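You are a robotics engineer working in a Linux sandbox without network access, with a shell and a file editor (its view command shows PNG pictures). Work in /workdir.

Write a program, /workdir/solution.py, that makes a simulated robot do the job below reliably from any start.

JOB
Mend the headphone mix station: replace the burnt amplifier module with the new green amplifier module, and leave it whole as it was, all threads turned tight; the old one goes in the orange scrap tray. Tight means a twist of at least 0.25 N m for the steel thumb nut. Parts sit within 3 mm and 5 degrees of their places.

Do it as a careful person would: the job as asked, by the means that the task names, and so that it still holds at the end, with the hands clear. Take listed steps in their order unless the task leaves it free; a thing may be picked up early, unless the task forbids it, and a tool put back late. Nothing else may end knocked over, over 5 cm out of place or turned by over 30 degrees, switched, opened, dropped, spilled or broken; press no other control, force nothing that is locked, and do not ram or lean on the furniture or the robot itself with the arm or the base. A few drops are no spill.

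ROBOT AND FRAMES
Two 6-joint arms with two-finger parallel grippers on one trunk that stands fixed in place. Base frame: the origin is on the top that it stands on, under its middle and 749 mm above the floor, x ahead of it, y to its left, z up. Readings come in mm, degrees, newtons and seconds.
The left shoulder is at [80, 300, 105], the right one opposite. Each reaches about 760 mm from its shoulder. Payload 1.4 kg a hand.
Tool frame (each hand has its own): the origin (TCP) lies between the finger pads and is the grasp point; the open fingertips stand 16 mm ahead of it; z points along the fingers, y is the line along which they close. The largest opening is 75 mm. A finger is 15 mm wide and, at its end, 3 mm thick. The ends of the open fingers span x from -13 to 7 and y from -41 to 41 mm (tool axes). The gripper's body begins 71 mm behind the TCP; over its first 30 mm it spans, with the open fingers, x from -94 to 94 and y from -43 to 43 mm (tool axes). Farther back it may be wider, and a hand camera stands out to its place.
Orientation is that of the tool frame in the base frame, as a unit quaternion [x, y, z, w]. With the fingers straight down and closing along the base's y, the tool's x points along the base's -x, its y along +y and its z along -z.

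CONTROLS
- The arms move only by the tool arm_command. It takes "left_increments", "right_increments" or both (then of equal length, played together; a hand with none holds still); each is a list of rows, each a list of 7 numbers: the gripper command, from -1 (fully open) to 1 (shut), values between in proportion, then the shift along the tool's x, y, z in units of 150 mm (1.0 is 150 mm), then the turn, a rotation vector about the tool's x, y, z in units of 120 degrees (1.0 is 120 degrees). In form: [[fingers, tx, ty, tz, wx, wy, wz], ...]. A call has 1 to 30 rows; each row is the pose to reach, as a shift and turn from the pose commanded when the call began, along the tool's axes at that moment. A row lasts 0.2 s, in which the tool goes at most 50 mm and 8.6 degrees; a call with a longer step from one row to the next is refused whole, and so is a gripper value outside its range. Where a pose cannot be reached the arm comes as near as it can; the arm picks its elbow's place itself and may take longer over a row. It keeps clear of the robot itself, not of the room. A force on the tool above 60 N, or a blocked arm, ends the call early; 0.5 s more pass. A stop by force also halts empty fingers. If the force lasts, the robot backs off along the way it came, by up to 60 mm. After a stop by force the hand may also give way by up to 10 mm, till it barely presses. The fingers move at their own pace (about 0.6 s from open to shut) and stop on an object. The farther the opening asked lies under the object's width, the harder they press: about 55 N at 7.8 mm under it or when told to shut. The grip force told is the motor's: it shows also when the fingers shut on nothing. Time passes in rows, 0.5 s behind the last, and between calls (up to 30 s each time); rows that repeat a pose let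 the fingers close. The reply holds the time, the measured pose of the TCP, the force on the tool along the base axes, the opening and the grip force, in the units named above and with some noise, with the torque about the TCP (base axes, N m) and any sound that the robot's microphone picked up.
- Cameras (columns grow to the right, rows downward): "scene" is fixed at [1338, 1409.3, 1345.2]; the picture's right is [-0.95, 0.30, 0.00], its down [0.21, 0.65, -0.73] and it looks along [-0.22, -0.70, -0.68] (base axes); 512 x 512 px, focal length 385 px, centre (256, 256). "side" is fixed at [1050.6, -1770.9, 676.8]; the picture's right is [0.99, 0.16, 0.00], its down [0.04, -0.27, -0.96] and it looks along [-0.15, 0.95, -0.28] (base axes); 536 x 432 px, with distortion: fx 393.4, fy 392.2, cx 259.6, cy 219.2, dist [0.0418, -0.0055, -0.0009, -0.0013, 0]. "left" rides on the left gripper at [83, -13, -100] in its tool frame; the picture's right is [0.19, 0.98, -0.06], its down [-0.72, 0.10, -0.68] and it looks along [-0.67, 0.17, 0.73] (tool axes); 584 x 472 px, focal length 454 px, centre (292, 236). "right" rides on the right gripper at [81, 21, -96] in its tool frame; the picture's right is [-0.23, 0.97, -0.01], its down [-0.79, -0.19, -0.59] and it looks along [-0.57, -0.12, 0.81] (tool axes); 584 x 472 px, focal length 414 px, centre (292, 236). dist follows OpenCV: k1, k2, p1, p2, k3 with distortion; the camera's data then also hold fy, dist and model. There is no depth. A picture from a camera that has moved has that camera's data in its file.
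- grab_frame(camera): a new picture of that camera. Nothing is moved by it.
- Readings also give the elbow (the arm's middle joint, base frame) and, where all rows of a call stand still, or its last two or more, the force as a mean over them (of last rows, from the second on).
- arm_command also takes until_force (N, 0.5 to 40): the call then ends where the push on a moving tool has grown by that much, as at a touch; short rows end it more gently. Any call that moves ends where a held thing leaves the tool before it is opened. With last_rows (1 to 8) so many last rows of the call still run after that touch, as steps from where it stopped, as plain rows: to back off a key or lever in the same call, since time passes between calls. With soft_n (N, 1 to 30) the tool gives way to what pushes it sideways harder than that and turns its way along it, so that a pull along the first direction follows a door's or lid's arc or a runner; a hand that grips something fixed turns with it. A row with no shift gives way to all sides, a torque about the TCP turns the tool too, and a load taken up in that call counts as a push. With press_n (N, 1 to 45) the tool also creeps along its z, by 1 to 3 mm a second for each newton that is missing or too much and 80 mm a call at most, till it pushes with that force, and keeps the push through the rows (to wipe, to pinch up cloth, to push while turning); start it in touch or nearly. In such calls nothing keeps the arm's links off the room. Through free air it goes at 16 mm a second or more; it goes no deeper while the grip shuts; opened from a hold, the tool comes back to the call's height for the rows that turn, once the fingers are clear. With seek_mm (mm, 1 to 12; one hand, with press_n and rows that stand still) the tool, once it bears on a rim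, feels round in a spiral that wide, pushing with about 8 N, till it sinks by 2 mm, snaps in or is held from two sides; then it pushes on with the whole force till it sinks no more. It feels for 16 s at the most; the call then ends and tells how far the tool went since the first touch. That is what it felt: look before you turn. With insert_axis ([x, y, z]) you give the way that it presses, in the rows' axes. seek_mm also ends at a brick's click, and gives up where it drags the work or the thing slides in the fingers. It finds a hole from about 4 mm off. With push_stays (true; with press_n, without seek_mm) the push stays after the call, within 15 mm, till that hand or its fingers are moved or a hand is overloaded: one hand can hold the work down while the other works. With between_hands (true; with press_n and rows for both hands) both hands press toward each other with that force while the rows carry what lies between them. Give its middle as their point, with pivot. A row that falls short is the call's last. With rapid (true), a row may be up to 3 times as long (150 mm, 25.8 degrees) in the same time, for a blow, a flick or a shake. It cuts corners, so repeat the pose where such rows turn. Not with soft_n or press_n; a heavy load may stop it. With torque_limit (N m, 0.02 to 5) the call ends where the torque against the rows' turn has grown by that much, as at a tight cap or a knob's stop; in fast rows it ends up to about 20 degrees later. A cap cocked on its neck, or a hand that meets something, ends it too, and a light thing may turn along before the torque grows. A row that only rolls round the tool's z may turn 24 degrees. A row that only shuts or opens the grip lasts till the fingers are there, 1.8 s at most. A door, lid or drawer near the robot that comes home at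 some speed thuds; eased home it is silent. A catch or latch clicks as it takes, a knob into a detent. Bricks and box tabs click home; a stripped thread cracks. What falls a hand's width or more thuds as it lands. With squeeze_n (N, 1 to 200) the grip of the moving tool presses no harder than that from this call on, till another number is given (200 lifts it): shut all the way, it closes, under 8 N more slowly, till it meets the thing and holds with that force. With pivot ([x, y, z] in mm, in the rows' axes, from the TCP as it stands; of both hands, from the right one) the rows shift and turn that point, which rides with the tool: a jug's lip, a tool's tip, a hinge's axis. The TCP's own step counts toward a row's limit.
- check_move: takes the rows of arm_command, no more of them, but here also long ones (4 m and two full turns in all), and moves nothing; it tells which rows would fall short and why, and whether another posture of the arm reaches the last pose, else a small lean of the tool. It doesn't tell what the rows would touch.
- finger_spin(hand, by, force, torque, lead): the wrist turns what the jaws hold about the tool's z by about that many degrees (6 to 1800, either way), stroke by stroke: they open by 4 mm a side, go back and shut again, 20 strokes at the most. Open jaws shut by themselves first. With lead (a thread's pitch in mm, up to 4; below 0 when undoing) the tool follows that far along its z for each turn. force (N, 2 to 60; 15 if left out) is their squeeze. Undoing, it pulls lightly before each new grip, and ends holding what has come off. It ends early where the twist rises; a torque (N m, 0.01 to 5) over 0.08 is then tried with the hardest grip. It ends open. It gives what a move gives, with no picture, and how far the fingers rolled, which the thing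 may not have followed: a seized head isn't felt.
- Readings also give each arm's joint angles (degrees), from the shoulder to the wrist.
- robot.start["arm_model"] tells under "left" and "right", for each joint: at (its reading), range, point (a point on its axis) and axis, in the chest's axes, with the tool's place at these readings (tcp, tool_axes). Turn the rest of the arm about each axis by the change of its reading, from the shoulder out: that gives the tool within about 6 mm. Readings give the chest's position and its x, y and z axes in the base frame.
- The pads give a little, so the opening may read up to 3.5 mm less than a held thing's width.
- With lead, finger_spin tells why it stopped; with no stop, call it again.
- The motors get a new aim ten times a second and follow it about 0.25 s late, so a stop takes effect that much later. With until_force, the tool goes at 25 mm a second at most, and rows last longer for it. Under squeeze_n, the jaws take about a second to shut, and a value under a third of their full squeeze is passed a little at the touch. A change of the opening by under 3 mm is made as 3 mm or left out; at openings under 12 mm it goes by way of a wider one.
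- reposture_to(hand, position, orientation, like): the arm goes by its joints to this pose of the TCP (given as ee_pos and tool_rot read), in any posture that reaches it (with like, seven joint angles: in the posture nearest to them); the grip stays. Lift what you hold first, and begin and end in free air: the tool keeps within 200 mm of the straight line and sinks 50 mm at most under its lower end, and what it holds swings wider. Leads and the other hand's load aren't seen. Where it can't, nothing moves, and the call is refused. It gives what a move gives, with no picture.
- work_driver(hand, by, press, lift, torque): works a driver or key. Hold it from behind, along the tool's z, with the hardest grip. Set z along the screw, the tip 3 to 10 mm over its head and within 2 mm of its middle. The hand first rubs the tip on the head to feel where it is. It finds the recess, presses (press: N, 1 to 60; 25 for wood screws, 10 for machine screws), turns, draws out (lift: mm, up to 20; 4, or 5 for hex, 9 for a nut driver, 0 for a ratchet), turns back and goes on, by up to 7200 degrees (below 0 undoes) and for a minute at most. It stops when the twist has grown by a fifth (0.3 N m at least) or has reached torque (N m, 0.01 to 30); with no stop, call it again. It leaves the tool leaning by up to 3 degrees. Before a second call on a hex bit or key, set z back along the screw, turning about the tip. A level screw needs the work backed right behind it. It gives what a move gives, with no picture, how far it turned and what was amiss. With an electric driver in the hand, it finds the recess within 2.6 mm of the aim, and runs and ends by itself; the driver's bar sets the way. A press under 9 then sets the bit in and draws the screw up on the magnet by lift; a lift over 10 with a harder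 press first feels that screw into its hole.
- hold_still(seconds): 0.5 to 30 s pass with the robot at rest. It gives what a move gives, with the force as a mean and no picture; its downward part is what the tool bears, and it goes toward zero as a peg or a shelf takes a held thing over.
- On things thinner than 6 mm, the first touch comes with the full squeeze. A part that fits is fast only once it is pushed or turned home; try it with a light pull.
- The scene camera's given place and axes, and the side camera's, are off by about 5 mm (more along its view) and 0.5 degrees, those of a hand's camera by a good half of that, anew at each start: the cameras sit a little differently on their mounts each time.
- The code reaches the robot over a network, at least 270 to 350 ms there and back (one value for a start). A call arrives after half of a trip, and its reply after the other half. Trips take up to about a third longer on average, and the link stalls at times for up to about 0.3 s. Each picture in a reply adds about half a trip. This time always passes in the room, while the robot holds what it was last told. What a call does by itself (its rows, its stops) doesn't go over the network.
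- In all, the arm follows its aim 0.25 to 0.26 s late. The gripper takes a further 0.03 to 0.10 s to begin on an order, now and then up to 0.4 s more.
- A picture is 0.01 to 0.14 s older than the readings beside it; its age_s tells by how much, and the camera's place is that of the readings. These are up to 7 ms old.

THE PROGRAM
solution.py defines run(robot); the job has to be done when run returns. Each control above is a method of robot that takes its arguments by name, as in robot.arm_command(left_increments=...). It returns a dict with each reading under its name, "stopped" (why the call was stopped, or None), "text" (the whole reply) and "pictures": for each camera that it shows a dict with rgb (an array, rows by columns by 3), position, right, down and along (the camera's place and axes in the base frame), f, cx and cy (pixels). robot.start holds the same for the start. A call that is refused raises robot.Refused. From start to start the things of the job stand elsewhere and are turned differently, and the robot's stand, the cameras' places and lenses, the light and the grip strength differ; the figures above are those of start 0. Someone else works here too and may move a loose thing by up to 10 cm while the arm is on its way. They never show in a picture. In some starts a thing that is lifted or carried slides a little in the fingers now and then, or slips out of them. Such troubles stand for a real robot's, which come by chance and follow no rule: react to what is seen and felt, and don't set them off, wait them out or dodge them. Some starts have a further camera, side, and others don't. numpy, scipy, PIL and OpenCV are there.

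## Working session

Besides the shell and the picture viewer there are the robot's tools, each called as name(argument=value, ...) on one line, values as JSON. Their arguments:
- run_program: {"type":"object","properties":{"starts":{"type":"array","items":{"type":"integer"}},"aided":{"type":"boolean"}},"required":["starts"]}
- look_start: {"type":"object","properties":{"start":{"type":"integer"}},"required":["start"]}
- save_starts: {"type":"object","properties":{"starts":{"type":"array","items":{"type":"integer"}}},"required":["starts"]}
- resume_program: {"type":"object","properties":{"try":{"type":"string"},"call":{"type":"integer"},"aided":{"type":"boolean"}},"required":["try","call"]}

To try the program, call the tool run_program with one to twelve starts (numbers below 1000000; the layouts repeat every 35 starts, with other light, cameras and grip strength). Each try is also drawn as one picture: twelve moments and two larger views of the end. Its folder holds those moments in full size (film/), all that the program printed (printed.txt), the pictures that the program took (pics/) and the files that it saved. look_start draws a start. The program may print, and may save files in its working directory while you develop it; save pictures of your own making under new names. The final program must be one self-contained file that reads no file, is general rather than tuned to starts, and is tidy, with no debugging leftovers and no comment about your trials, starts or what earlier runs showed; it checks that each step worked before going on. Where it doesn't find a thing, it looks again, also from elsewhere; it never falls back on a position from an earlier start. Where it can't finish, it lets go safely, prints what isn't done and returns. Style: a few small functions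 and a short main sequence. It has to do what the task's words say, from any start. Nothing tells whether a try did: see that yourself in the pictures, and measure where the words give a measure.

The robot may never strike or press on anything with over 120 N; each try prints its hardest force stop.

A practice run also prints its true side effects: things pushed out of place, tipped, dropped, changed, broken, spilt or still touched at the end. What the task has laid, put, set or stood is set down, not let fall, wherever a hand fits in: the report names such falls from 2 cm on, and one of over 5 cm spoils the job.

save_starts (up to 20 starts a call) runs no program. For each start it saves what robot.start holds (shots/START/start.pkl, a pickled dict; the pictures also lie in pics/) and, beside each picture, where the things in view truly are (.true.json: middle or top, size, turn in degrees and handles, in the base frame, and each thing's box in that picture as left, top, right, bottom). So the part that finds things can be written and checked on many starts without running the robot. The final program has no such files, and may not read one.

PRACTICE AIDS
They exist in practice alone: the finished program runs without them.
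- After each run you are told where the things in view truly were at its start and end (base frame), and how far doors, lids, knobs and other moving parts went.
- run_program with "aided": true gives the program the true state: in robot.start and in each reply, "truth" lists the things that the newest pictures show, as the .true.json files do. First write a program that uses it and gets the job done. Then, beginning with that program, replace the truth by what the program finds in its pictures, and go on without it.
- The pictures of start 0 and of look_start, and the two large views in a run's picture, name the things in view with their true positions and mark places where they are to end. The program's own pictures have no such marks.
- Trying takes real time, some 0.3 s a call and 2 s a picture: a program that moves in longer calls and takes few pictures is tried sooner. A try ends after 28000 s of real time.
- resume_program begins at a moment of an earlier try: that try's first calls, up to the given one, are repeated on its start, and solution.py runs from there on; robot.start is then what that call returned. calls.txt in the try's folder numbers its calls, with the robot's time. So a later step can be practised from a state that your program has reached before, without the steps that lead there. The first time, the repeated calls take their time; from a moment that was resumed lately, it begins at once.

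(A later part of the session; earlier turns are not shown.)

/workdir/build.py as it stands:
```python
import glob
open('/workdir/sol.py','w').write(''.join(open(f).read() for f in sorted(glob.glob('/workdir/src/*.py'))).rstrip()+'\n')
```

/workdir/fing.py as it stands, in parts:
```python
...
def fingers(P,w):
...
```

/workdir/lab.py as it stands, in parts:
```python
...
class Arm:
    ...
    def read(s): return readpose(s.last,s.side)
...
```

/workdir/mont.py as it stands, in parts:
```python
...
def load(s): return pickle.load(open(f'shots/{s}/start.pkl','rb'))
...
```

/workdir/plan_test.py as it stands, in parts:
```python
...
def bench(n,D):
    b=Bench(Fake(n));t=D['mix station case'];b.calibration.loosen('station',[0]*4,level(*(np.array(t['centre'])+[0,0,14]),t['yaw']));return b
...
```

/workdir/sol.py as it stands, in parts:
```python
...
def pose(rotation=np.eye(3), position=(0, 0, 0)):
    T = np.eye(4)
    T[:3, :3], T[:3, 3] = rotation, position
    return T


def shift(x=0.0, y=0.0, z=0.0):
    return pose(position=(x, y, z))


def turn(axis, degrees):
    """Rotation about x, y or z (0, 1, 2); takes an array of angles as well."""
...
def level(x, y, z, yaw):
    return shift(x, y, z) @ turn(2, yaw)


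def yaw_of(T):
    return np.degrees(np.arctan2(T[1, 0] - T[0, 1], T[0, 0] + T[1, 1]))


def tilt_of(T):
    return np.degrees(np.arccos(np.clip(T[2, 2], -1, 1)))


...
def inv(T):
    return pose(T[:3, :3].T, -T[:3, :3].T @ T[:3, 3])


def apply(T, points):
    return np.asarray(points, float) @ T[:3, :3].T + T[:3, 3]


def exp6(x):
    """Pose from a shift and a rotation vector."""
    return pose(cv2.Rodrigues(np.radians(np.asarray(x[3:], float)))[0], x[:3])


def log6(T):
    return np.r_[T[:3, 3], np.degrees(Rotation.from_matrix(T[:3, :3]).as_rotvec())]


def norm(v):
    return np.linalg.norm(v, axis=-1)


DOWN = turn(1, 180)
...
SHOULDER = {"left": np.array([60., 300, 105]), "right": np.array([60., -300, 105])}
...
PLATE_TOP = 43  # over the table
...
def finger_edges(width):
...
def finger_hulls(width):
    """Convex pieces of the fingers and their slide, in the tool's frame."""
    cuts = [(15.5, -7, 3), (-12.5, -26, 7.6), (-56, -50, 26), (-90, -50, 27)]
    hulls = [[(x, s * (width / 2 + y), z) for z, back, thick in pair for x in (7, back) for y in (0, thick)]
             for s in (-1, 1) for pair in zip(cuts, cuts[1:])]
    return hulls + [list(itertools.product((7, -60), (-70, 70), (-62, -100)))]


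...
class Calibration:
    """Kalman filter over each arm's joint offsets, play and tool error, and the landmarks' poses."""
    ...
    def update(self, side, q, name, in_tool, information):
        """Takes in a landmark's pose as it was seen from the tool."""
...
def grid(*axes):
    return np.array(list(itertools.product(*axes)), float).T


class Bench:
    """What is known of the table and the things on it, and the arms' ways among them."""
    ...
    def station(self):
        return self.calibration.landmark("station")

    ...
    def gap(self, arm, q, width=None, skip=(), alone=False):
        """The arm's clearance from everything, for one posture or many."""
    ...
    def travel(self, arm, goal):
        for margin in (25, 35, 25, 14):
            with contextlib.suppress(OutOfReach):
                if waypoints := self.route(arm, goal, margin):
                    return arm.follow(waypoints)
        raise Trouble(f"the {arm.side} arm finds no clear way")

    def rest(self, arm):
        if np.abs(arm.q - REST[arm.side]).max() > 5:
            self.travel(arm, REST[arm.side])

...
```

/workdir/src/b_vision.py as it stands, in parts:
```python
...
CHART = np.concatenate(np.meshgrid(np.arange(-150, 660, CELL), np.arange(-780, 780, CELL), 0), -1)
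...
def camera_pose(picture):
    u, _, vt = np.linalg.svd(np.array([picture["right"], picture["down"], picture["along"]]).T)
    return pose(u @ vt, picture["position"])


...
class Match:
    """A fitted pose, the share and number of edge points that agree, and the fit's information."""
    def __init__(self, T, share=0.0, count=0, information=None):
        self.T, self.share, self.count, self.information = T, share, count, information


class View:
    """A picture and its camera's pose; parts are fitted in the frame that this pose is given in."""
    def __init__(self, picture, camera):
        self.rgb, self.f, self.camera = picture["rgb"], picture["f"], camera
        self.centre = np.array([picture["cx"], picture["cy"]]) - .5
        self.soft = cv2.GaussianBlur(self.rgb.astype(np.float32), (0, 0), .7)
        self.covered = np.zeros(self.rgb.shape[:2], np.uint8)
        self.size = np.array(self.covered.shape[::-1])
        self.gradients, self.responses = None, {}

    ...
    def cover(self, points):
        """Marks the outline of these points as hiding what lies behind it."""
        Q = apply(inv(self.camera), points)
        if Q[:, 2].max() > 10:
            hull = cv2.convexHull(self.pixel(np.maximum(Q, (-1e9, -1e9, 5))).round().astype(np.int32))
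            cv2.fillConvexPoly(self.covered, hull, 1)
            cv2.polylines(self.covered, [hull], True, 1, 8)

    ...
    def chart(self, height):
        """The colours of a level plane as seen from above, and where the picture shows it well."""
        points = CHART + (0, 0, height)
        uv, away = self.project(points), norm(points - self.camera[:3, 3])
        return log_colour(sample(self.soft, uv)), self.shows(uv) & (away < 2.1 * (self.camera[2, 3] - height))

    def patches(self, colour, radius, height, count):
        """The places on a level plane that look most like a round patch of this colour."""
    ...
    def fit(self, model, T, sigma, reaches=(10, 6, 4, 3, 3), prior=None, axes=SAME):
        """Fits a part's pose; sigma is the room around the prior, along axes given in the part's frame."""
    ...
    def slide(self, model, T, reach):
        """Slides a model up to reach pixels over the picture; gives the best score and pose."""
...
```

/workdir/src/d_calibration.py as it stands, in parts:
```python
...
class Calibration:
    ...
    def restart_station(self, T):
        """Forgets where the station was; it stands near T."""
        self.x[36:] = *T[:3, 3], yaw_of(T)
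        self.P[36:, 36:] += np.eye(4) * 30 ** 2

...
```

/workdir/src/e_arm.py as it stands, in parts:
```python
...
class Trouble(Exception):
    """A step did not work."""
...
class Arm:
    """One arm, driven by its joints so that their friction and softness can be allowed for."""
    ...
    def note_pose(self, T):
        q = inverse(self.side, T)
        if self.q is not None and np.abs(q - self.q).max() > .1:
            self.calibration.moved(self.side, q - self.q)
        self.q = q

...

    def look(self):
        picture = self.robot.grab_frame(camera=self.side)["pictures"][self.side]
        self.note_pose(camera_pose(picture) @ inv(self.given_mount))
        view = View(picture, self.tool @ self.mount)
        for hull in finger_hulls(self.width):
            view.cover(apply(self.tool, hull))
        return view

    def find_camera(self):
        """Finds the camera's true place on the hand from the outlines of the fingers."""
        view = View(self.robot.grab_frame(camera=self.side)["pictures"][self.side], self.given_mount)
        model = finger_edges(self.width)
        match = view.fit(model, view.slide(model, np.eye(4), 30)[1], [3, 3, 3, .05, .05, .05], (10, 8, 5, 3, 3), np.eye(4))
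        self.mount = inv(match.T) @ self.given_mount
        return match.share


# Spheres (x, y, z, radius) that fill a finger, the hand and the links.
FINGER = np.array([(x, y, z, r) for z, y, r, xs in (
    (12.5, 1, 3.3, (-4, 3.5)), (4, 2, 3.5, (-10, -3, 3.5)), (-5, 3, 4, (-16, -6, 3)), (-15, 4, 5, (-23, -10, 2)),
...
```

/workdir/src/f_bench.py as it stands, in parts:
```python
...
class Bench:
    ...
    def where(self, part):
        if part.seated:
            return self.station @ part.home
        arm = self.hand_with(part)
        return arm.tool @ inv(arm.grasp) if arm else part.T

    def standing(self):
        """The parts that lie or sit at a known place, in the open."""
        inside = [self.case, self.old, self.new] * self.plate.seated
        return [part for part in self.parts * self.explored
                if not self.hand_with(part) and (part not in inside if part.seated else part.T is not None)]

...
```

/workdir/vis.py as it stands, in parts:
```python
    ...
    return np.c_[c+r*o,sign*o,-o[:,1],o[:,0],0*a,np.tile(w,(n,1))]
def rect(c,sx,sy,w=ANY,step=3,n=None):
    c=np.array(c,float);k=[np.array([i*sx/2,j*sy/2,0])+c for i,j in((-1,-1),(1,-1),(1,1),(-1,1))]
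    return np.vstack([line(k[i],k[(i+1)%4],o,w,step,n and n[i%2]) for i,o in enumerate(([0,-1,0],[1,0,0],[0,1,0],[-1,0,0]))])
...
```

```bash
cd /workdir && python - <<'E'
s=open('src/e_arm.py').read()
i=s.index("    def look");j=s.index("# Spheres (x, y, z")
s=s[:i]+'''    def look(self):
        picture = self.robot.grab_frame(camera=self.side)["pictures"][self.side]
        self.note_pose(camera_pose(picture) @ inv(self.given_mount))
        view = View(picture, self.tool @ self.mount)
        for hull in finger_hulls(self.width):
            view.cover(apply(self.tool, hull))
        return view

    def find_camera(self, views):
        """Finds the camera's true place on the hand from the outlines of the fingers."""
        model, matches = finger_edges(self.width), []
        for view in [View(view.picture, self.given_mount) for view in views]:
            matches.append(view.fit(model, view.slide(model, SAME, 24)[1], [3, 3, 3, .05, .05, .05], (10, 8, 5, 3, 3), SAME))
        best = sorted(matches, key=lambda match: match.share)[-3:]
        self.mount = shift(*-np.median([match.T[:3, 3] for match in best], 0)) @ self.given_mount
        return matches


'''+s[j:]
open('src/e_arm.py','w').write(s)
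s=open('src/b_vision.py').read()
s=s.replace('''        self.rgb, self.f, self.camera = picture["rgb"], picture["f"], camera''','''        self.picture, self.rgb, self.f, self.camera = picture, picture["rgb"], picture["f"], camera''')
s=s.replace('''        self.T, self.share, self.count, self.information = T, share, count, information
''','''        self.T, self.share, self.count, self.information = T, share, count, information
        self.worth = (share - .5) * np.sqrt(count)
''')
open('src/b_vision.py','w').write(s)
E
cat > src/g_seeing.py <<'E'
# ------------------------------------------------------------------ finding things

WITHIN_REACH = np.array([(x, y, 0) for x in range(0, 520, 30) for y in range(-660, 661, 30)
                         if (x > 100 or abs(y) > 420) and np.hypot(x - 60, abs(y) - 300) < (540 if abs(y) < 420 else 390)])


def best_of(matches):
    return max(matches, key=lambda match: match.worth, default=Match(None))


def best_slide(view, part, guesses, reach):
    return max((view.slide(part.edges, T, reach) for T in guesses), key=lambda found: found[0])[1]


def viewpoint(bench, arm, points, wanted, distance):
    """A clear posture from which the camera shows much that is wanted, and how well it shows each point."""
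    q = bench.random.uniform((-130, -45, 35, 0, -55, -110), (130, 60, 160, 82, 55, 110), (25000, 6))
    cameras = bench.calibration.tool(arm.side, q) @ arm.mount
    ok = np.flatnonzero((cameras[:, 2, 2] < -.62) & (np.abs(cameras[:, 2, 3] / distance - .85) < .4))[:5000]
    q, cameras = q[ok], cameras[ok]
    rays = np.float32(points) - np.float32(cameras[:, None, :3, 3])
    x, y, z = np.moveaxis(rays @ np.float32(cameras[:, :3, :3]), -1, 0)
    in_view = (np.abs(x) < .55 * z) & (y > -.45 * z) & ((y < -.08 * z) | (np.abs(x) < .15 * z) & (y < .3 * z))
    shown = in_view * (rays[..., 2] < -.6 * norm(rays)) * np.minimum(distance / norm(rays), 1) ** 4
    merit = shown @ wanted / (1 + np.abs(q - arm.q).max(1) / 400)
    for batch in np.array_split(np.argsort(-merit)[:1600], 16):
        for k in batch[(bench.gap(arm, q[batch]) > 35) & (merit[batch] > 0)]:
            return merit[k], arm, q[k], shown[k]
    return 0, arm, arm.q, 0


def look_around(bench, points, count, distance, arms=(), wanted=1.0):
    """Takes pictures, each from where it shows most of the points that are still unseen."""
    wanted = wanted * np.ones(len(points))
    for _ in range(count):
        options = [viewpoint(bench, arm, points, wanted, distance) for arm in arms or bench.arms]
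        _, arm, q, shown = max(options, key=lambda option: option[0])
        wanted *= 1 - .85 * shown
        with contextlib.suppress(OutOfReach):
            bench.rest(arm.other)
            bench.travel(arm, q)
        yield arm, arm.look()


def refit(view, part, T, spins=(0,)):
    """Fits a loose part near T, trying it spun about its own axis."""
    sigma = [10, 10, 10, part.slant, part.slant, 10] if tilt_of(T) < 10 else [10] * 6
    match = view.fit(part.edges, T, sigma, (8, 5, 4, 3, 3))
    return best_of([match] + [view.fit(part.edges, match.T @ turn(2, spin), sigma, (4, 3, 3)) for spin in spins])


def detect(bench, view, part):
    """The best match for a part that may lie anywhere in the picture."""
    middle, radius = part.patch
    others = [apply(bench.where(other), other.patch[0]) for other in bench.standing()
              if other is not part and other.patch[1] < 20 and not part.seated]
    matches = []
    for place in view.patches(part.colour, radius, bench.table + middle[2] + (PLATE_TOP if part.seated else 4), 3):
        for lie in part.lies:
            guesses = level(*place, np.arange(0, 360, 12)) @ lie @ inv(shift(*middle))
            matches.append(refit(view, part, best_slide(view, part, guesses, radius)))
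    matches = [match for match in matches if all(norm(apply(match.T, middle) - other) > 18 for other in others)]
    matches.sort(key=lambda match: match.worth)
    return best_of(refit(view, part, match.T, part.spins) for match in matches[-3:])


def locate(bench, view, part):
    """Looks for a loose part, first where it should lie; tells whether it was found."""
    match = Match(None) if part.T is None else refit(view, part, view.slide(part.edges, part.T, 36)[1], part.spins)
    if match.share < .8:
        match = best_of([match, detect(bench, view, part)])
    if match.worth > 1.3:
        part.T = match.T
    return match.worth > 1.3


def find(bench, part):
    """Searches for a loose part, first around where it was last known to be, and confirms it from near by."""
    points = WITHIN_REACH + (0, 0, bench.table)
    wanted = 1 if part.T is None else .01 + np.exp(-norm((points - part.T[:3, 3])[:, :2]) / 50)
    for _, view in look_around(bench, points, 16, 330, wanted=wanted):
        if locate(bench, view, part) and confirm(bench, part):
            return
    raise Trouble(f"the {part.name} is nowhere to be seen")


def confirm(bench, part):
    return any(locate(bench, view, part) for _, view in look_around(bench, apply(part.T, part.corners), 2, 190))


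def sight(bench, arm, view):
    """Finds the station in a picture, which refines its pose and the arm's calibration; tells whether it did."""
    top = bench.plate if bench.plate.seated else bench.case
    if arm.part:
        view.cover(apply(bench.where(arm.part), arm.part.corners))
    for reach, depths, rolls in ((21, [0], [0]), (120, (-15, 0, 15), (-5, 0, 5)), (0, [], [])):
        if reach:
            T = best_slide(view, top, view.camera @ level(0, 0, *grid(depths, rolls)) @ inv(view.camera) @ bench.station, reach)
        elif (T := detect(bench, view, top).T) is None:
            break
        match = view.fit(top.edges, T, [10, 10, 10, 5, 5, 5], (12, 8, 6, 4, 3, 3))
        if match.share > .55 and match.count > 60:
            bench.calibration.update(arm.side, arm.q, match)
            return True
    return False


def find_station(bench):
    """Looks from several sides until the station is seen."""
    points = WITHIN_REACH + (0, 0, bench.table + PLATE_TOP)
    wanted = np.exp(-norm(points - bench.station[:3, 3]) / 50)
    if not any(sight(bench, arm, view) for arm, view in look_around(bench, points, 8, 300, wanted=wanted)):
        raise Trouble("the station is nowhere to be seen")


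def chart_table(bench, views):
    """Notes where the pictures of one camera show the bare, green table."""
    colours, seen = map(np.array, zip(*[view.chart(bench.table) for view in views]))
    hues = colours[..., 1:]
    near = seen & (norm(CHART - bench.station[:3, 3]) < 320)
    table = np.median(hues[near & (hues[..., 0] < np.median(hues[near][:, 0]))], 0)
    bench.bare |= (seen & (norm((hues - table) * (1, .6)) < .13)).any(0)


def survey(bench):
    """Finds the station, calibrates both arms on it, and finds the tray, the new module and the bare table."""
    shots, match = {arm: [(arm.q, arm.look())] for arm in bench.arms}, Match(None)
    for count, (arm, view) in enumerate(look_around(bench, WITHIN_REACH, 24, 480)):
        shots[arm].append((arm.q, view))
        if match.worth < 4:
            match = best_of([match, detect(bench, view, bench.plate)])
        if count > 9 and match.worth > 1:
            break
    else:
        raise Trouble("the station is nowhere to be seen")
    bench.calibration.restart_station(match.T)
    for arm in bench.arms:
        arm.find_camera([view for _, view in shots[arm]])
    for distance, wanted in ((330, 1), (200, 3)):
        for arm in bench.arms:
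            views = look_around(bench, apply(bench.station, grid(range(-90, 91, 30), (-40, 0, 40), [0]).T), wanted + 4, distance, [arm])
            if len(list(itertools.islice((view for _, view in views if sight(bench, arm, view)), wanted))) < wanted:
                raise Trouble(f"the {arm.side} camera does not find the station")
        bench.explored = True
    for arm in bench.arms:
        for q, view in shots[arm]:
            view.camera = bench.calibration.tool(arm.side, q) @ arm.mount
        chart_table(bench, [view for _, view in shots[arm]])
    for part in (bench.tray, bench.new):
        part.T = best_of(detect(bench, view, part) for arm in bench.arms for _, view in shots[arm]).T
        if part.T is None or not confirm(bench, part):
            find(bench, part)


E
python build.py
cat > devlib.py <<'E'
import sys;sys.path.insert(0,'/workdir')
import sol
from sol import *
import pickle,os,time,functools
from dev import loadrec
np.set_printoptions(suppress=True,precision=2,linewidth=220)
LOG=None
def log(*a):
    global LOG
    if LOG is None: LOG=open('log.txt','w')
    print(*a,file=LOG,flush=True)
class Rec:
    def __init__(s,robot,count=0):
        s.count=count;s._r=robot;s.start=robot.start;s.Refused=robot.Refused;s.t=0
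    def __getattr__(s,n):
        f=getattr(s._r,n)
        def g(**k):
            r=f(**k);s.count+=1;s.t=r.get('t',s.t)
            odd=[l for l in r['text'].split('\n') if not l.startswith(('left_','right_','chest','t:','stops so','stopped in')) and 'joints allow' not in l] if n!='grab_frame' else []
            if odd:log('   !',s.count,[l[:160] for l in odd])
            return r
        return g
class NoRobot: count=0
def bsave(fn,b):
    r=b.arms[0].robot
    for a in b.arms:a.robot=None
    b.count=r.count;pickle.dump(b,open(fn,'wb'))
    for a in b.arms:a.robot=r
def bload(fn,robot=None):
    b=pickle.load(open(fn,'rb'));robot=Rec(robot,b.count) if robot else NoRobot()
    for a in b.arms:a.robot=robot
    return b
def P(T): return '(%.1f %.1f %.1f y%.1f t%.1f)'%(*T[:3,3],yaw_of(T),tilt_of(T)) if T is not None else '-'
def getviews(fn):
    out=[]
    for tag,side,pic,cam,tool,w in pickle.load(open(fn,'rb')):
        v=View(pic,cam);v.tag,v.side,v.tool,v.width=tag,side,tool,w
        for h in finger_hulls(w):v.cover(apply(tool,h))
        out.append(v)
    return out
def getview(run,n):
    "a view that a traced run took at call n"
    d=pickle.load(open(f'{run}/view_{n:04d}.pkl','rb'));d['pic']['rgb']=cv2.imdecode(d['pic']['rgb'],1)
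    v=View(d['pic'],d['cam']);v.__dict__.update(d)
    for h in finger_hulls(v.width):v.cover(apply(v.tool,h))
    return v
E
python - <<'E'
s=open('/workdir/old/devlib.py').read()
open('/workdir/devlib.py','a').write(s[s.index("def rect("):s.index("class NoRobot")])
E
cat > trace.py <<'E'
E
rm trace.py; cat > tracer.py <<'E'
"wraps the program's functions with logging and checkpoints (development only)"
from devlib import *
B=[None];depth=[0]
def fmt(x):
    if isinstance(x,Part):return x.name
    if isinstance(x,Arm):return x.side
    if isinstance(x,Match):return 'M%.2f/%d %s'%(x.share,x.count,P(x.T))
    if isinstance(x,np.ndarray):return P(x) if x.shape==(4,4) else str(x) if x.size<7 else ''
    if isinstance(x,(tuple,list)):return ' '.join(map(fmt,x[:6]))
    if isinstance(x,(float,np.floating)):return '%.2f'%x
    return '' if isinstance(x,(Bench,View)) or x is None else str(x)[:30]
def wrapf(owner,name,enter=False,after=None):
    f=getattr(owner,name,None)
    if f is None:return
    def g(*a,**k):
        r=B[0].arms[0].robot;t0=time.process_time()
        if enter:log(' '*depth[0]+f'{r.count} t{r.t:.0f} > {name}',fmt(a))
        depth[0]+=1
        try:out=f(*a,**k)
        except Trouble as e:log(' '*depth[0]+f'{r.count} x {name}: {e}');raise
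        finally:depth[0]-=1
        dt=time.process_time()-t0
        if not enter or out is not None or after:log(' '*depth[0]+f'{r.count} {name}',fmt(a),'=',fmt(out),after(*a) if after else '',f'cpu{dt:.0f}' if dt>2 else '')
        return out
    setattr(owner,name,g)
def held(arm):
    b=B[0]
    return f'F{arm.force} w{arm.width} '+(f'seat{log6(inv(b.station@arm.part.home)@arm.tool@inv(arm.grasp))}' if arm.part else P(inv(b.station)@arm.tool@DOWN))
def install(b):
    B[0]=b;look=Arm.look
    def lk(a):
        v=look(a);pic=dict(f=v.f,cx=v.picture['cx'],cy=v.picture['cy'],rgb=cv2.imencode('.jpg',v.rgb,[cv2.IMWRITE_JPEG_QUALITY,95,cv2.IMWRITE_JPEG_SAMPLING_FACTOR,cv2.IMWRITE_JPEG_SAMPLING_FACTOR_444])[1])
        pickle.dump(dict(pic=pic,cam=v.camera,tool=a.tool,q=a.q,side=a.side,width=a.width,S=b.station,grasp=a.grasp,held=a.part and a.part.name,parts={p.name:(p.seated,b.where(p)) for p in b.parts}),open(f'view_{a.robot.count:04d}.pkl','wb'));return v
    Arm.look=lk;up=Calibration.update
    def upd(c,side,q,m):
        d=log6(inv(c.station)@m.T);S=c.station;up(c,side,q,m);log(' '*depth[0]+f'{b.arms[0].robot.count} sight {side} {m.share:.2f}/{m.count} {d} moved {log6(inv(S)@c.station)[[0,1,5]]}')
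    Calibration.update=upd
    for n in('survey','find','find_station','pick_up','set_down','pull_off','unscrew','lift_plate','push_home','screw_on','lay_plate','recover','park','hold_down','tighten','inspect'):wrapf(sol,n,True)
    for n in('detect','plan_pull','plan_pick','plan_spot','plan_turning','seat_error'):wrapf(sol,n)
    wrapf(sol,'locate',after=lambda b,v,p:P(p.T));wrapf(Arm,'push',after=lambda a,*_:held(a));wrapf(Arm,'find_camera')
    wrapf(sol,'check_hand',after=lambda a,*_:f'{log6(a.grasp@DOWN)} w{a.width}');wrapf(sol,'align',after=lambda b,a,*_:held(a));wrapf(sol,'stroke',after=lambda b,a,*_:held(a)+f' j6 {a.command[5]-a.q[5]:.2f}')
E
cat > solution.py <<'E'
import sys,os; sys.path.insert(0,'/workdir')
from devlib import *
import tracer
def run(robot):
    b=Bench(Rec(robot));tracer.install(b)
    try:sol.survey(b)
    finally:bsave('ck_survey.pkl',b)
    print(P(b.station),P(b.tray.T),P(b.new.T))
E
cat > fake.py <<'E'
"an offline stand-in for the robot: follows commands exactly, shows the start's pictures"
from devlib import *
class Fake:
    Refused=RuntimeError
    def __init__(s,n):
        s.start=pickle.load(open(f'/workdir/shots/{n}/start.pkl','rb'));s.r=dict(s.start,stopped=None,text='t:');s.rows=0
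        s.T={k:pose(Rotation.from_quat(s.start[k+'_tool_rot']).as_matrix(),s.start[k+'_ee_pos']) for k in SHOULDER}
        s.m={k:inv(s.T[k])@camera_pose(s.start['pictures'][k]) for k in SHOULDER}
    def arm_command(s,**k):
        for side in SHOULDER:
            if side+'_increments' in k:
                r=np.array(k[side+'_increments']);s.rows+=len(r)+4;r=r[-1];s.T[side]=T=s.T[side]@exp6(np.r_[r[1:4]*150,r[4:]*120])
                s.r[side+'_ee_pos']=T[:3,3];s.r[side+'_tool_rot']=Rotation.from_matrix(T[:3,:3]).as_quat();s.r[side+'_width']=(1-r[0])*37.5
        return dict(s.r,t=s.rows*.2)
    def grab_frame(s,camera):
        C=s.T[camera]@s.m[camera]
        return dict(text='',pictures={camera:dict(s.start['pictures'][camera],position=C[:3,3],right=C[:3,0],down=C[:3,1],along=C[:3,2])})
E
cat > t3.py <<'E'
from fake import *
b=Bench(Rec(Fake(0)));t=time.time()
for a,v in look_around(b,WITHIN_REACH,11,480):print(a.side,a.q.round(),a.robot.t,round(time.time()-t,1),v.chart(0)[1].sum()*9//1e3)
V=getviews('v/views_open.pkl');b.calibration.restart_station(level(234,-223,35.5,84));b.explored=True
for i,p in((8,b.new),(9,b.new),(12,b.tray),(2,b.case),(8,b.tray),(12,b.new)):
    t=time.time();m=detect(b,V[i],p);print(p.name,m.share,m.count,P(m.T),time.time()-t)
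b.plate.seated=False;m=detect(b,V[1],b.plate);print(m.share,m.count,P(m.T))
V=getviews('v/views_small.pkl')
for p in b.plate.fittings:p.seated=False
for i,p in((0,4),(1,4),(2,4),(5,3),(6,3),(7,0),(8,0),(9,1),(10,1),(11,2),(12,2),(13,2),(16,5),(17,5),(18,5),(21,6),(22,6),(9,5),(16,4)):
    p=b.plate.fittings[p];t=time.time();m=detect(b,V[i],p);print(i,p.name,round(m.share,2),m.count,P(m.T),round(time.time()-t,1))
E
python t3.py
```

```text
left [-1. 25. 76. 79.  1. -1.] 0 0.4 75.0
left [-1. 25. 76. 79.  1. -1.] 0 0.9 75.0
left [-1. 25. 76. 79.  1. -1.] 0 1.3 75.0
left [-1. 25. 76. 79.  1. -1.] 0 1.7 75.0
left [-1. 25. 76. 79.  1. -1.] 0 2.2 75.0
left [-1. 25. 76. 79.  1. -1.] 0 2.6 75.0
left [-1. 25. 76. 79.  1. -1.] 0 3.0 75.0
left [-1. 25. 76. 79.  1. -1.] 0 3.4 75.0
left [-1. 25. 76. 79.  1. -1.] 0 3.8 75.0
left [-1. 25. 76. 79.  1. -1.] 0 4.3 75.0
left [-1. 25. 76. 79.  1. -1.] 0 4.7 75.0
new module 0.9791666666666666 47 (337.4 314.8 28.4 y-63.6 t178.3) 0.4061853885650635
new module 0.9642857142857143 81 (337.0 317.2 -3.9 y135.6 t2.8) 0.4110381603240967
scrap tray 0.6909090909090909 76 (222.8 227.1 -6.8 y179.6 t2.7) 0.20619535446166992
case 0.45149253731343286 121 (236.5 -176.3 34.8 y85.2 t0.9) 0.439502477645874
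scrap tray 0.47959183673469385 47 (488.9 557.6 15.0 y130.4 t4.6) 0.1848130226135254
new module 0.02040816326530612 1 (146.9 330.0 2.2 y111.1 t19.6) 0.3917508125305176
0.7875 252 (278.9 -444.2 -3.2 y0.1 t0.3)
0 white knob 0.62 20 (408.5 -317.7 20.1 y51.7 t72.0) 0.6
1 white knob 0.9 78 (399.7 -197.7 -4.8 y121.3 t2.0) 0.7
2 white knob 0.9 78 (399.3 -197.4 -6.0 y121.3 t1.2) 0.7
5 blue knob 0.81 58 (400.8 -250.8 -5.2 y165.6 t0.7) 0.7
6 blue knob 0.79 57 (400.2 -249.0 -6.9 y165.8 t0.7) 0.7
7 red knob 0.82 71 (403.2 -303.0 -6.9 y90.2 t0.6) 0.7
8 red knob 0.84 73 (403.0 -303.1 -7.4 y89.8 t0.3) 0.7
9 yellow knob 0.81 58 (400.3 -351.9 -7.4 y-178.1 t0.9) 0.7
10 yellow knob 0.79 58 (400.7 -350.2 -7.3 y-179.5 t1.0) 0.7
11 green knob 0.82 62 (402.2 -400.3 -7.1 y-179.7 t0.4) 0.7
12 green knob 0.88 73 (400.4 -248.0 -7.5 y166.5 t0.4) 0.7
13 green knob 0.94 34 (398.3 -259.2 -2.0 y163.2 t0.3) 0.7
16 left thumb nut 0.74 46 (431.9 31.3 1.4 y85.8 t41.8) 0.5
17 left thumb nut 0.88 46 (434.9 70.6 -0.5 y94.1 t50.7) 0.6
18 left thumb nut 0.69 55 (479.0 -69.0 -4.1 y178.3 t48.4) 0.5
21 right thumb nut 0.62 61 (254.2 -400.0 7.5 y178.4 t93.2) 0.6
22 right thumb nut 0.88 69 (199.6 -388.2 7.4 y47.9 t90.9) 0.6
9 left thumb nut 0.73 55 (447.8 -471.6 44.1 y-50.1 t89.8) 0.6
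16 white knob 0.88 63 (410.5 -204.7 -13.5 y113.2 t1.6) 0.7
```

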